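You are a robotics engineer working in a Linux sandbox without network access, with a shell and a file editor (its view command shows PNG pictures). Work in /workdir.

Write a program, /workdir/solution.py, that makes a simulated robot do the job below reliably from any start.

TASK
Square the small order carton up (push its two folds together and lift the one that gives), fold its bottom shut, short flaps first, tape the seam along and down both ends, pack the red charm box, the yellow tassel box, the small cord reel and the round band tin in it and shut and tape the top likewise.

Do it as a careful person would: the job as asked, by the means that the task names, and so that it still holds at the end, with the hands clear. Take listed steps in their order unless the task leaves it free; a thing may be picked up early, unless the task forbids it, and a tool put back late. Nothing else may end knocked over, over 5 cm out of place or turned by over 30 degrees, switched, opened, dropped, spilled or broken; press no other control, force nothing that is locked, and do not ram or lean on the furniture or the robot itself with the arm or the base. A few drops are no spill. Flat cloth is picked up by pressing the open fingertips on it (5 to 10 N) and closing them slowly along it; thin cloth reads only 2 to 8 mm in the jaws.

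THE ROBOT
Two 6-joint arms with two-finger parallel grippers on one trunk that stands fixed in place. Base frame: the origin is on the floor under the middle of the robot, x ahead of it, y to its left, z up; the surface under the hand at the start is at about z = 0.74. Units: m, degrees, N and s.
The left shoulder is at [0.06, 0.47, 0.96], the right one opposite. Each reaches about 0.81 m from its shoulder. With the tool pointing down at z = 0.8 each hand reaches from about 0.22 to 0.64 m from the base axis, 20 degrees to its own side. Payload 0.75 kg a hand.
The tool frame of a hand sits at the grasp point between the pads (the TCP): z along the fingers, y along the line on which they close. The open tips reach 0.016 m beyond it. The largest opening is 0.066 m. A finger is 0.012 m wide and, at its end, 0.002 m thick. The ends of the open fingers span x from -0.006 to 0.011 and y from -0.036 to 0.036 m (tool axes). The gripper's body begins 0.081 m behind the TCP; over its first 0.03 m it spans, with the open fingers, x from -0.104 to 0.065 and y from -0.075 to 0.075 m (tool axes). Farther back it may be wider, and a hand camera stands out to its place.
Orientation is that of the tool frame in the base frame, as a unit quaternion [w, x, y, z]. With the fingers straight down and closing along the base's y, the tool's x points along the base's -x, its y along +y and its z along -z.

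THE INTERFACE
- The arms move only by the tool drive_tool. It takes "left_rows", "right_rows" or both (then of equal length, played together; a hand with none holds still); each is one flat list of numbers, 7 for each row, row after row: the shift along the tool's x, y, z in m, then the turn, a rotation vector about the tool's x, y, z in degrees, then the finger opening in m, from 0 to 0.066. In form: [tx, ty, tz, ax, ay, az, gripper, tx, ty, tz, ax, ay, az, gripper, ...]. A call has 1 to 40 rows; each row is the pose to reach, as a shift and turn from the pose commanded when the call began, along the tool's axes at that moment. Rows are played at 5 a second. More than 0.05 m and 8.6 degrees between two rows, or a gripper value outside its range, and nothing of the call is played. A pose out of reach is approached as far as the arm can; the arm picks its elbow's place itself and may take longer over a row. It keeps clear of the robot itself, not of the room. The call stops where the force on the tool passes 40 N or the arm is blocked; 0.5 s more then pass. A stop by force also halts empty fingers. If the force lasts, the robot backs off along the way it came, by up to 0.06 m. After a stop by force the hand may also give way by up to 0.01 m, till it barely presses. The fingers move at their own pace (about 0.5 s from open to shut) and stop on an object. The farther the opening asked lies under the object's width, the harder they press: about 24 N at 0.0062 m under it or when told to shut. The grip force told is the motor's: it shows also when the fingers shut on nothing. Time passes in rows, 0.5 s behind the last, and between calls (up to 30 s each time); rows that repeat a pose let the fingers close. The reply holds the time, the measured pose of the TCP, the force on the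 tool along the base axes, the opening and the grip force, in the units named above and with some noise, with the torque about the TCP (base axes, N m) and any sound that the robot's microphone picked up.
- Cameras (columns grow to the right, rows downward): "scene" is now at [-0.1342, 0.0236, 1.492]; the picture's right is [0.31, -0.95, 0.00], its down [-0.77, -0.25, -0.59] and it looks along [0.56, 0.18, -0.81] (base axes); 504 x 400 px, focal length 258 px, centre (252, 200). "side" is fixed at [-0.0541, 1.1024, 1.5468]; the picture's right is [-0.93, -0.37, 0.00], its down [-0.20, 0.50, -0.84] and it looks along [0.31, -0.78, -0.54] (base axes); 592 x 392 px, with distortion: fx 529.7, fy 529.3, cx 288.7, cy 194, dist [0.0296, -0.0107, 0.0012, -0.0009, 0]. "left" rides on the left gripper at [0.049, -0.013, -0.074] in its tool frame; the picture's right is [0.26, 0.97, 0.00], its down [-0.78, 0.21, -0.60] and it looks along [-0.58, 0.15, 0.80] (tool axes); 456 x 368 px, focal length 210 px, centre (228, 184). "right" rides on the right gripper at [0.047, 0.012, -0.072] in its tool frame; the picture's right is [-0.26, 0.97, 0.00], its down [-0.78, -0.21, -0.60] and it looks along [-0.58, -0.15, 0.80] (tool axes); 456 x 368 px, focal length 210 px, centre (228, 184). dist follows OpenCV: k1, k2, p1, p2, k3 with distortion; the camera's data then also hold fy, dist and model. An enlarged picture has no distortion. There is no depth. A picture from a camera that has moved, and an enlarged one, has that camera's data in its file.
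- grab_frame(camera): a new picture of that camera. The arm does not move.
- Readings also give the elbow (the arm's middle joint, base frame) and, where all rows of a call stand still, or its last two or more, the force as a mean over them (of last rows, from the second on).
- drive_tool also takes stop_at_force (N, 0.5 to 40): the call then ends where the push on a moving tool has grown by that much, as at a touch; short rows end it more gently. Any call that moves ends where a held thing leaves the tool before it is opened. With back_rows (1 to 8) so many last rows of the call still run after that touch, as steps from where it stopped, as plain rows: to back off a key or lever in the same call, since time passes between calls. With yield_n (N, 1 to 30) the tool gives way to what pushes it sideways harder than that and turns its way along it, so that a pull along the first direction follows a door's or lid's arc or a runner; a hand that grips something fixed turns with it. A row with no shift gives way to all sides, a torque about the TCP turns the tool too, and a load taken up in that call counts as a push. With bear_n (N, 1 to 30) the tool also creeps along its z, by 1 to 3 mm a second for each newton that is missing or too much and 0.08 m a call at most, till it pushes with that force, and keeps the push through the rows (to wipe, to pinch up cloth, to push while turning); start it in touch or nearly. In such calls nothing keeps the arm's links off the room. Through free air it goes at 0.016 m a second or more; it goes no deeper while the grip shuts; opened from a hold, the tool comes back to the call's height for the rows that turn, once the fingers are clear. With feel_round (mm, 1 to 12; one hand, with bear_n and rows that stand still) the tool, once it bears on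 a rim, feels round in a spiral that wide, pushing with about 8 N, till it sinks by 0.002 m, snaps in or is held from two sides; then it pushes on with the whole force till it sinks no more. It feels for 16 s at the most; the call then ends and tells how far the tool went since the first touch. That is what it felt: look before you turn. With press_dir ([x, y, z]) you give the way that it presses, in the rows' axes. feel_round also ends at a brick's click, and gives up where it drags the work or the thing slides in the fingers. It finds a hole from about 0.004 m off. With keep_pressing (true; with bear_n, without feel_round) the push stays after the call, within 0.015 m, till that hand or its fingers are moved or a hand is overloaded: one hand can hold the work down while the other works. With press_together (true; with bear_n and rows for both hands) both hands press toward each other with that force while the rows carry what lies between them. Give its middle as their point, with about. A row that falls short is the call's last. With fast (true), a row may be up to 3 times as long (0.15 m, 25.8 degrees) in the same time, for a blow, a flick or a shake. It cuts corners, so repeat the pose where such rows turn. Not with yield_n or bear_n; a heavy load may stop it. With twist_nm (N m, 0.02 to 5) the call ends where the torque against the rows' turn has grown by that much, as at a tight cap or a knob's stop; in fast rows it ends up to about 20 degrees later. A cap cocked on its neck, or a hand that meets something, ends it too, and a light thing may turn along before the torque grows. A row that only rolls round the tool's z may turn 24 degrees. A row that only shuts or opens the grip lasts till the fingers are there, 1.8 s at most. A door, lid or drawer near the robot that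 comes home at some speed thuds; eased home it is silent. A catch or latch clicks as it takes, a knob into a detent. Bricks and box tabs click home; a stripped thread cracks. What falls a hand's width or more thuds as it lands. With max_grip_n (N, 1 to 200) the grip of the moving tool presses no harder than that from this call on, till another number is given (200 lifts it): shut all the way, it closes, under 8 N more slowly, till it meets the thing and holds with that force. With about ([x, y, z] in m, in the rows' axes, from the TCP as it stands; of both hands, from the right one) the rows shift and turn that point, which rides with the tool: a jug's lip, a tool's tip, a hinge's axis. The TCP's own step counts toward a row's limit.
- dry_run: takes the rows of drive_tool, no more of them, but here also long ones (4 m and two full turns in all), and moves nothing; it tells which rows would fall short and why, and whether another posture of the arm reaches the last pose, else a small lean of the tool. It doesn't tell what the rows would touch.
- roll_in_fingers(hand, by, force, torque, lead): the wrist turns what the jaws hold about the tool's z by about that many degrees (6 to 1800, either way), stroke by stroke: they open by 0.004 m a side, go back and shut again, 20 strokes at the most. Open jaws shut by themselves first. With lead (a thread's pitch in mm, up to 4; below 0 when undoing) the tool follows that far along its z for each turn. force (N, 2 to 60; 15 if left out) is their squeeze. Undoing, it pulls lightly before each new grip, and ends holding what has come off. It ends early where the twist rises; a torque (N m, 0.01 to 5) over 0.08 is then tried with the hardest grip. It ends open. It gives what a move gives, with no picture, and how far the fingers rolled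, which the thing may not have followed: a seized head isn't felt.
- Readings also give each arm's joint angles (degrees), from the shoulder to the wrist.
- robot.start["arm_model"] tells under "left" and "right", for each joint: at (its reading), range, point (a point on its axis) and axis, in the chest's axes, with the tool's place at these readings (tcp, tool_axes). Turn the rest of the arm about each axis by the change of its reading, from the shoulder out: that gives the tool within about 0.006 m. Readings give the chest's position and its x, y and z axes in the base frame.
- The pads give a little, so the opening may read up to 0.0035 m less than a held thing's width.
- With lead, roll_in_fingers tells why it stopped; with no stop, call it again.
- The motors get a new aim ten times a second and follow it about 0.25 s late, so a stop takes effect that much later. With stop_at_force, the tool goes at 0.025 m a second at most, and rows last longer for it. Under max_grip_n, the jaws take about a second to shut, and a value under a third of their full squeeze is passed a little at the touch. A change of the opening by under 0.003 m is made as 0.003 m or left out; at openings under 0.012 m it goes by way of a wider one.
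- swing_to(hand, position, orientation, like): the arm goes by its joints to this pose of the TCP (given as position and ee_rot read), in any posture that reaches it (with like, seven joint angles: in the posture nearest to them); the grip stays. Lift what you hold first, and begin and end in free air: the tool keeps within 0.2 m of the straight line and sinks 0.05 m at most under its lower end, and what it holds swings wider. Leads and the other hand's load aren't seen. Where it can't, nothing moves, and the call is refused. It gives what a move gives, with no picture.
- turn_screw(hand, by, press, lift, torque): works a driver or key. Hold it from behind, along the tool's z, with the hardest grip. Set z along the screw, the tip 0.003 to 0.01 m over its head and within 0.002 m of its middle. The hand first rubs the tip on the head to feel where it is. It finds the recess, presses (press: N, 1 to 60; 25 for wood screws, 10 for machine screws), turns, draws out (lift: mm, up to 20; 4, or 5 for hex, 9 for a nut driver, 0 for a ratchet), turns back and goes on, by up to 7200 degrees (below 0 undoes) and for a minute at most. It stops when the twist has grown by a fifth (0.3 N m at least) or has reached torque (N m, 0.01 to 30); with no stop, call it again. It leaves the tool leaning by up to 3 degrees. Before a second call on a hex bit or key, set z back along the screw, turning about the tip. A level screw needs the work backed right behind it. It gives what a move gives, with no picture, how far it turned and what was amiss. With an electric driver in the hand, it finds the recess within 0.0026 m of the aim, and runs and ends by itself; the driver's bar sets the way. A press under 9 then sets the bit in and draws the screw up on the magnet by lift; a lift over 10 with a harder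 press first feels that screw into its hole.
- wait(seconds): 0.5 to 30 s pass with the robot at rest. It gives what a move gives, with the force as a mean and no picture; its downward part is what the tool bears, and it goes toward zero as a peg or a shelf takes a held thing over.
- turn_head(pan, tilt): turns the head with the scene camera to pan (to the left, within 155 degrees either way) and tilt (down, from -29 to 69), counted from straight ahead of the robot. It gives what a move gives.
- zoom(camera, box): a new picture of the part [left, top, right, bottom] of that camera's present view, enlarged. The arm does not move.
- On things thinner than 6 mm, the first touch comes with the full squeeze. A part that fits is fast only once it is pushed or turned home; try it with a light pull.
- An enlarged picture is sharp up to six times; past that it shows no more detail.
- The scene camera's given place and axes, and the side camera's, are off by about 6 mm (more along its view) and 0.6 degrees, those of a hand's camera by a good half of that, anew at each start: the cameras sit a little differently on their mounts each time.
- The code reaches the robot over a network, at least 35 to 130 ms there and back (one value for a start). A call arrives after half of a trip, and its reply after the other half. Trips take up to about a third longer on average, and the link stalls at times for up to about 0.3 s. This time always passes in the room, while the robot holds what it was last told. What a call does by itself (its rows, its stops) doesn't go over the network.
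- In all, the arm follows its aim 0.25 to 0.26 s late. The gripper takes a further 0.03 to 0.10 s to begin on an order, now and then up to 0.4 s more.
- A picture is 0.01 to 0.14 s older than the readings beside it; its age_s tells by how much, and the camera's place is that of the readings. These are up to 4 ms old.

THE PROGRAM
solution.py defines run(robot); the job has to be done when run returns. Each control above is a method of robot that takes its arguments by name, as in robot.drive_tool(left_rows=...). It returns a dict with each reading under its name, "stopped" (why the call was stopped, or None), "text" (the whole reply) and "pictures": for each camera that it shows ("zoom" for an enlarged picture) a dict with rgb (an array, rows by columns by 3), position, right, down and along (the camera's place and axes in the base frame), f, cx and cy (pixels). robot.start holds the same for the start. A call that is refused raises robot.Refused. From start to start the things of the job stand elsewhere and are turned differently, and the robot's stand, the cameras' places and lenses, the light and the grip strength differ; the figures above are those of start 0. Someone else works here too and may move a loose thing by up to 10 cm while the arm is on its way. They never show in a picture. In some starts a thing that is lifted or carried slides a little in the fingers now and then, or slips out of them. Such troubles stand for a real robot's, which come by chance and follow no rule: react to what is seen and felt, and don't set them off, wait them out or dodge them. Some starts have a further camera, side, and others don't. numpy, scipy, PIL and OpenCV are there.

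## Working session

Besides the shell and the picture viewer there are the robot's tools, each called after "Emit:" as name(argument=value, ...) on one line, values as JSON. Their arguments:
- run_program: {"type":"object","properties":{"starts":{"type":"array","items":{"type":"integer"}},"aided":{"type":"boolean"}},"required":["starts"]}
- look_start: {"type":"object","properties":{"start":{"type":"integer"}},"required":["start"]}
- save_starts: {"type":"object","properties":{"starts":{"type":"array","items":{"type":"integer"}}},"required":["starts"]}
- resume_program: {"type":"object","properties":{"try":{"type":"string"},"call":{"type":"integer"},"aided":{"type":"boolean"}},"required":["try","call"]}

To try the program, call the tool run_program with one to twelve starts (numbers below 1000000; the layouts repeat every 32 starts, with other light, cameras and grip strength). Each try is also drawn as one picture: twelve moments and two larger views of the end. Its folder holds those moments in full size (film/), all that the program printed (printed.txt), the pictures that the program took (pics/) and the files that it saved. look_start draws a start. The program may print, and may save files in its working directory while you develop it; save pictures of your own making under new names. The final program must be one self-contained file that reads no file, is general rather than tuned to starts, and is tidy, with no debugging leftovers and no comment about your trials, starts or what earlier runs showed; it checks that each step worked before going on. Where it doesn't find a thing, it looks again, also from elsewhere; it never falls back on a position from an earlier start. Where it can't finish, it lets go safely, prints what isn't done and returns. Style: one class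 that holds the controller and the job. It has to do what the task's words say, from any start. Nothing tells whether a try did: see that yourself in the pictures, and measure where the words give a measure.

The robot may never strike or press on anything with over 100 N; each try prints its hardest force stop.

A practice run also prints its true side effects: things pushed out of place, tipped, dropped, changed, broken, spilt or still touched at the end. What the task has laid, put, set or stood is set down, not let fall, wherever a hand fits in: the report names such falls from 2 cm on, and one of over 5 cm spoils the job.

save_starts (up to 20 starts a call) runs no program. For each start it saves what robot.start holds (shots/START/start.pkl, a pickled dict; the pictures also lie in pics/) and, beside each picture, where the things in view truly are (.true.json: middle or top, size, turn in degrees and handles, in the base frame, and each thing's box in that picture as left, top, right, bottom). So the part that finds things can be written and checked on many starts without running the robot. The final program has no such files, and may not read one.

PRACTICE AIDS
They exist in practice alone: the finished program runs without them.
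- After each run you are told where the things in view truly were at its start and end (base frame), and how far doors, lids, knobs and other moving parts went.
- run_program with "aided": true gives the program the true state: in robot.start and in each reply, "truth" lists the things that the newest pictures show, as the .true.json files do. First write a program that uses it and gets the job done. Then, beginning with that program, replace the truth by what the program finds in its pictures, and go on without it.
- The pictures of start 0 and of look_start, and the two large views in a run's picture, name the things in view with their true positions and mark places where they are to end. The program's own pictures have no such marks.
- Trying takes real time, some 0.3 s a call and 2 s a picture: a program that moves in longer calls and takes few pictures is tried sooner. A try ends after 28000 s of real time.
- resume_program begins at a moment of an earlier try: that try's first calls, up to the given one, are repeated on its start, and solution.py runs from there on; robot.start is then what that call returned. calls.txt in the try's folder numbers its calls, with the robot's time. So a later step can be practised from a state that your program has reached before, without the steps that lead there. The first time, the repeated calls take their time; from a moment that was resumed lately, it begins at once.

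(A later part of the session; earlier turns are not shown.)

View /workdir/view/a.png

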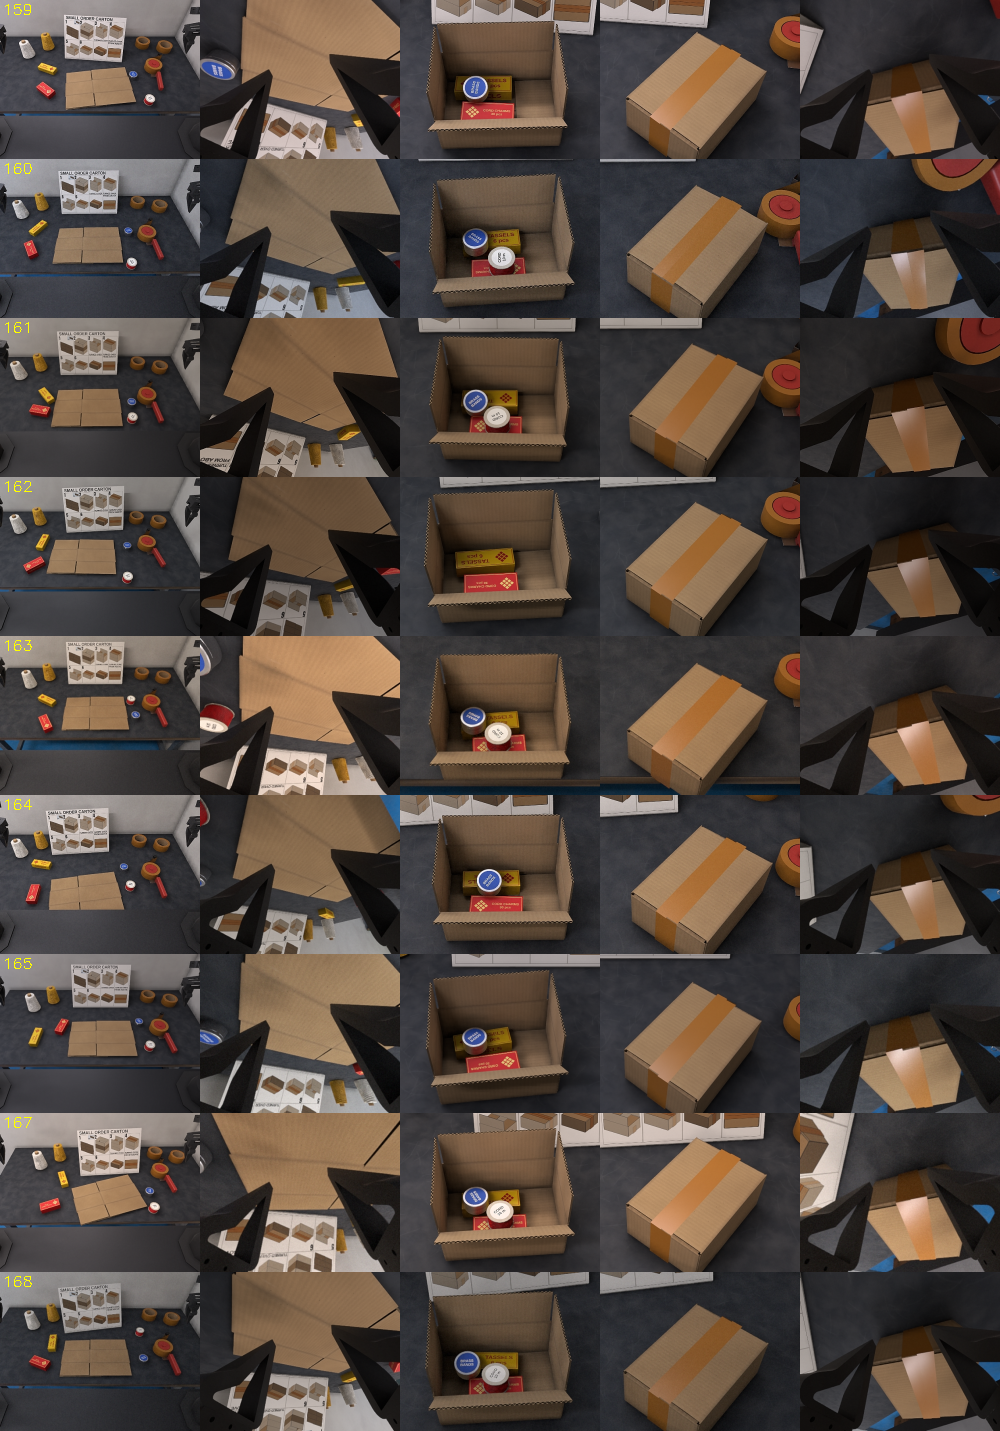

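View /workdir/view/b.png

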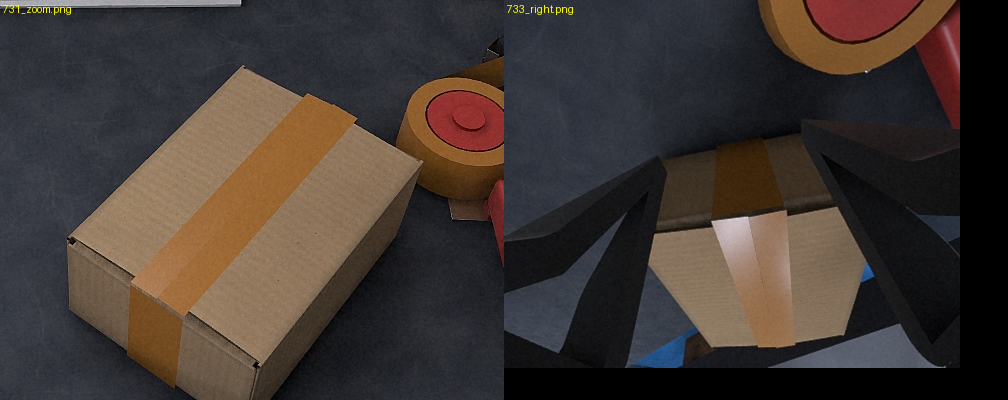

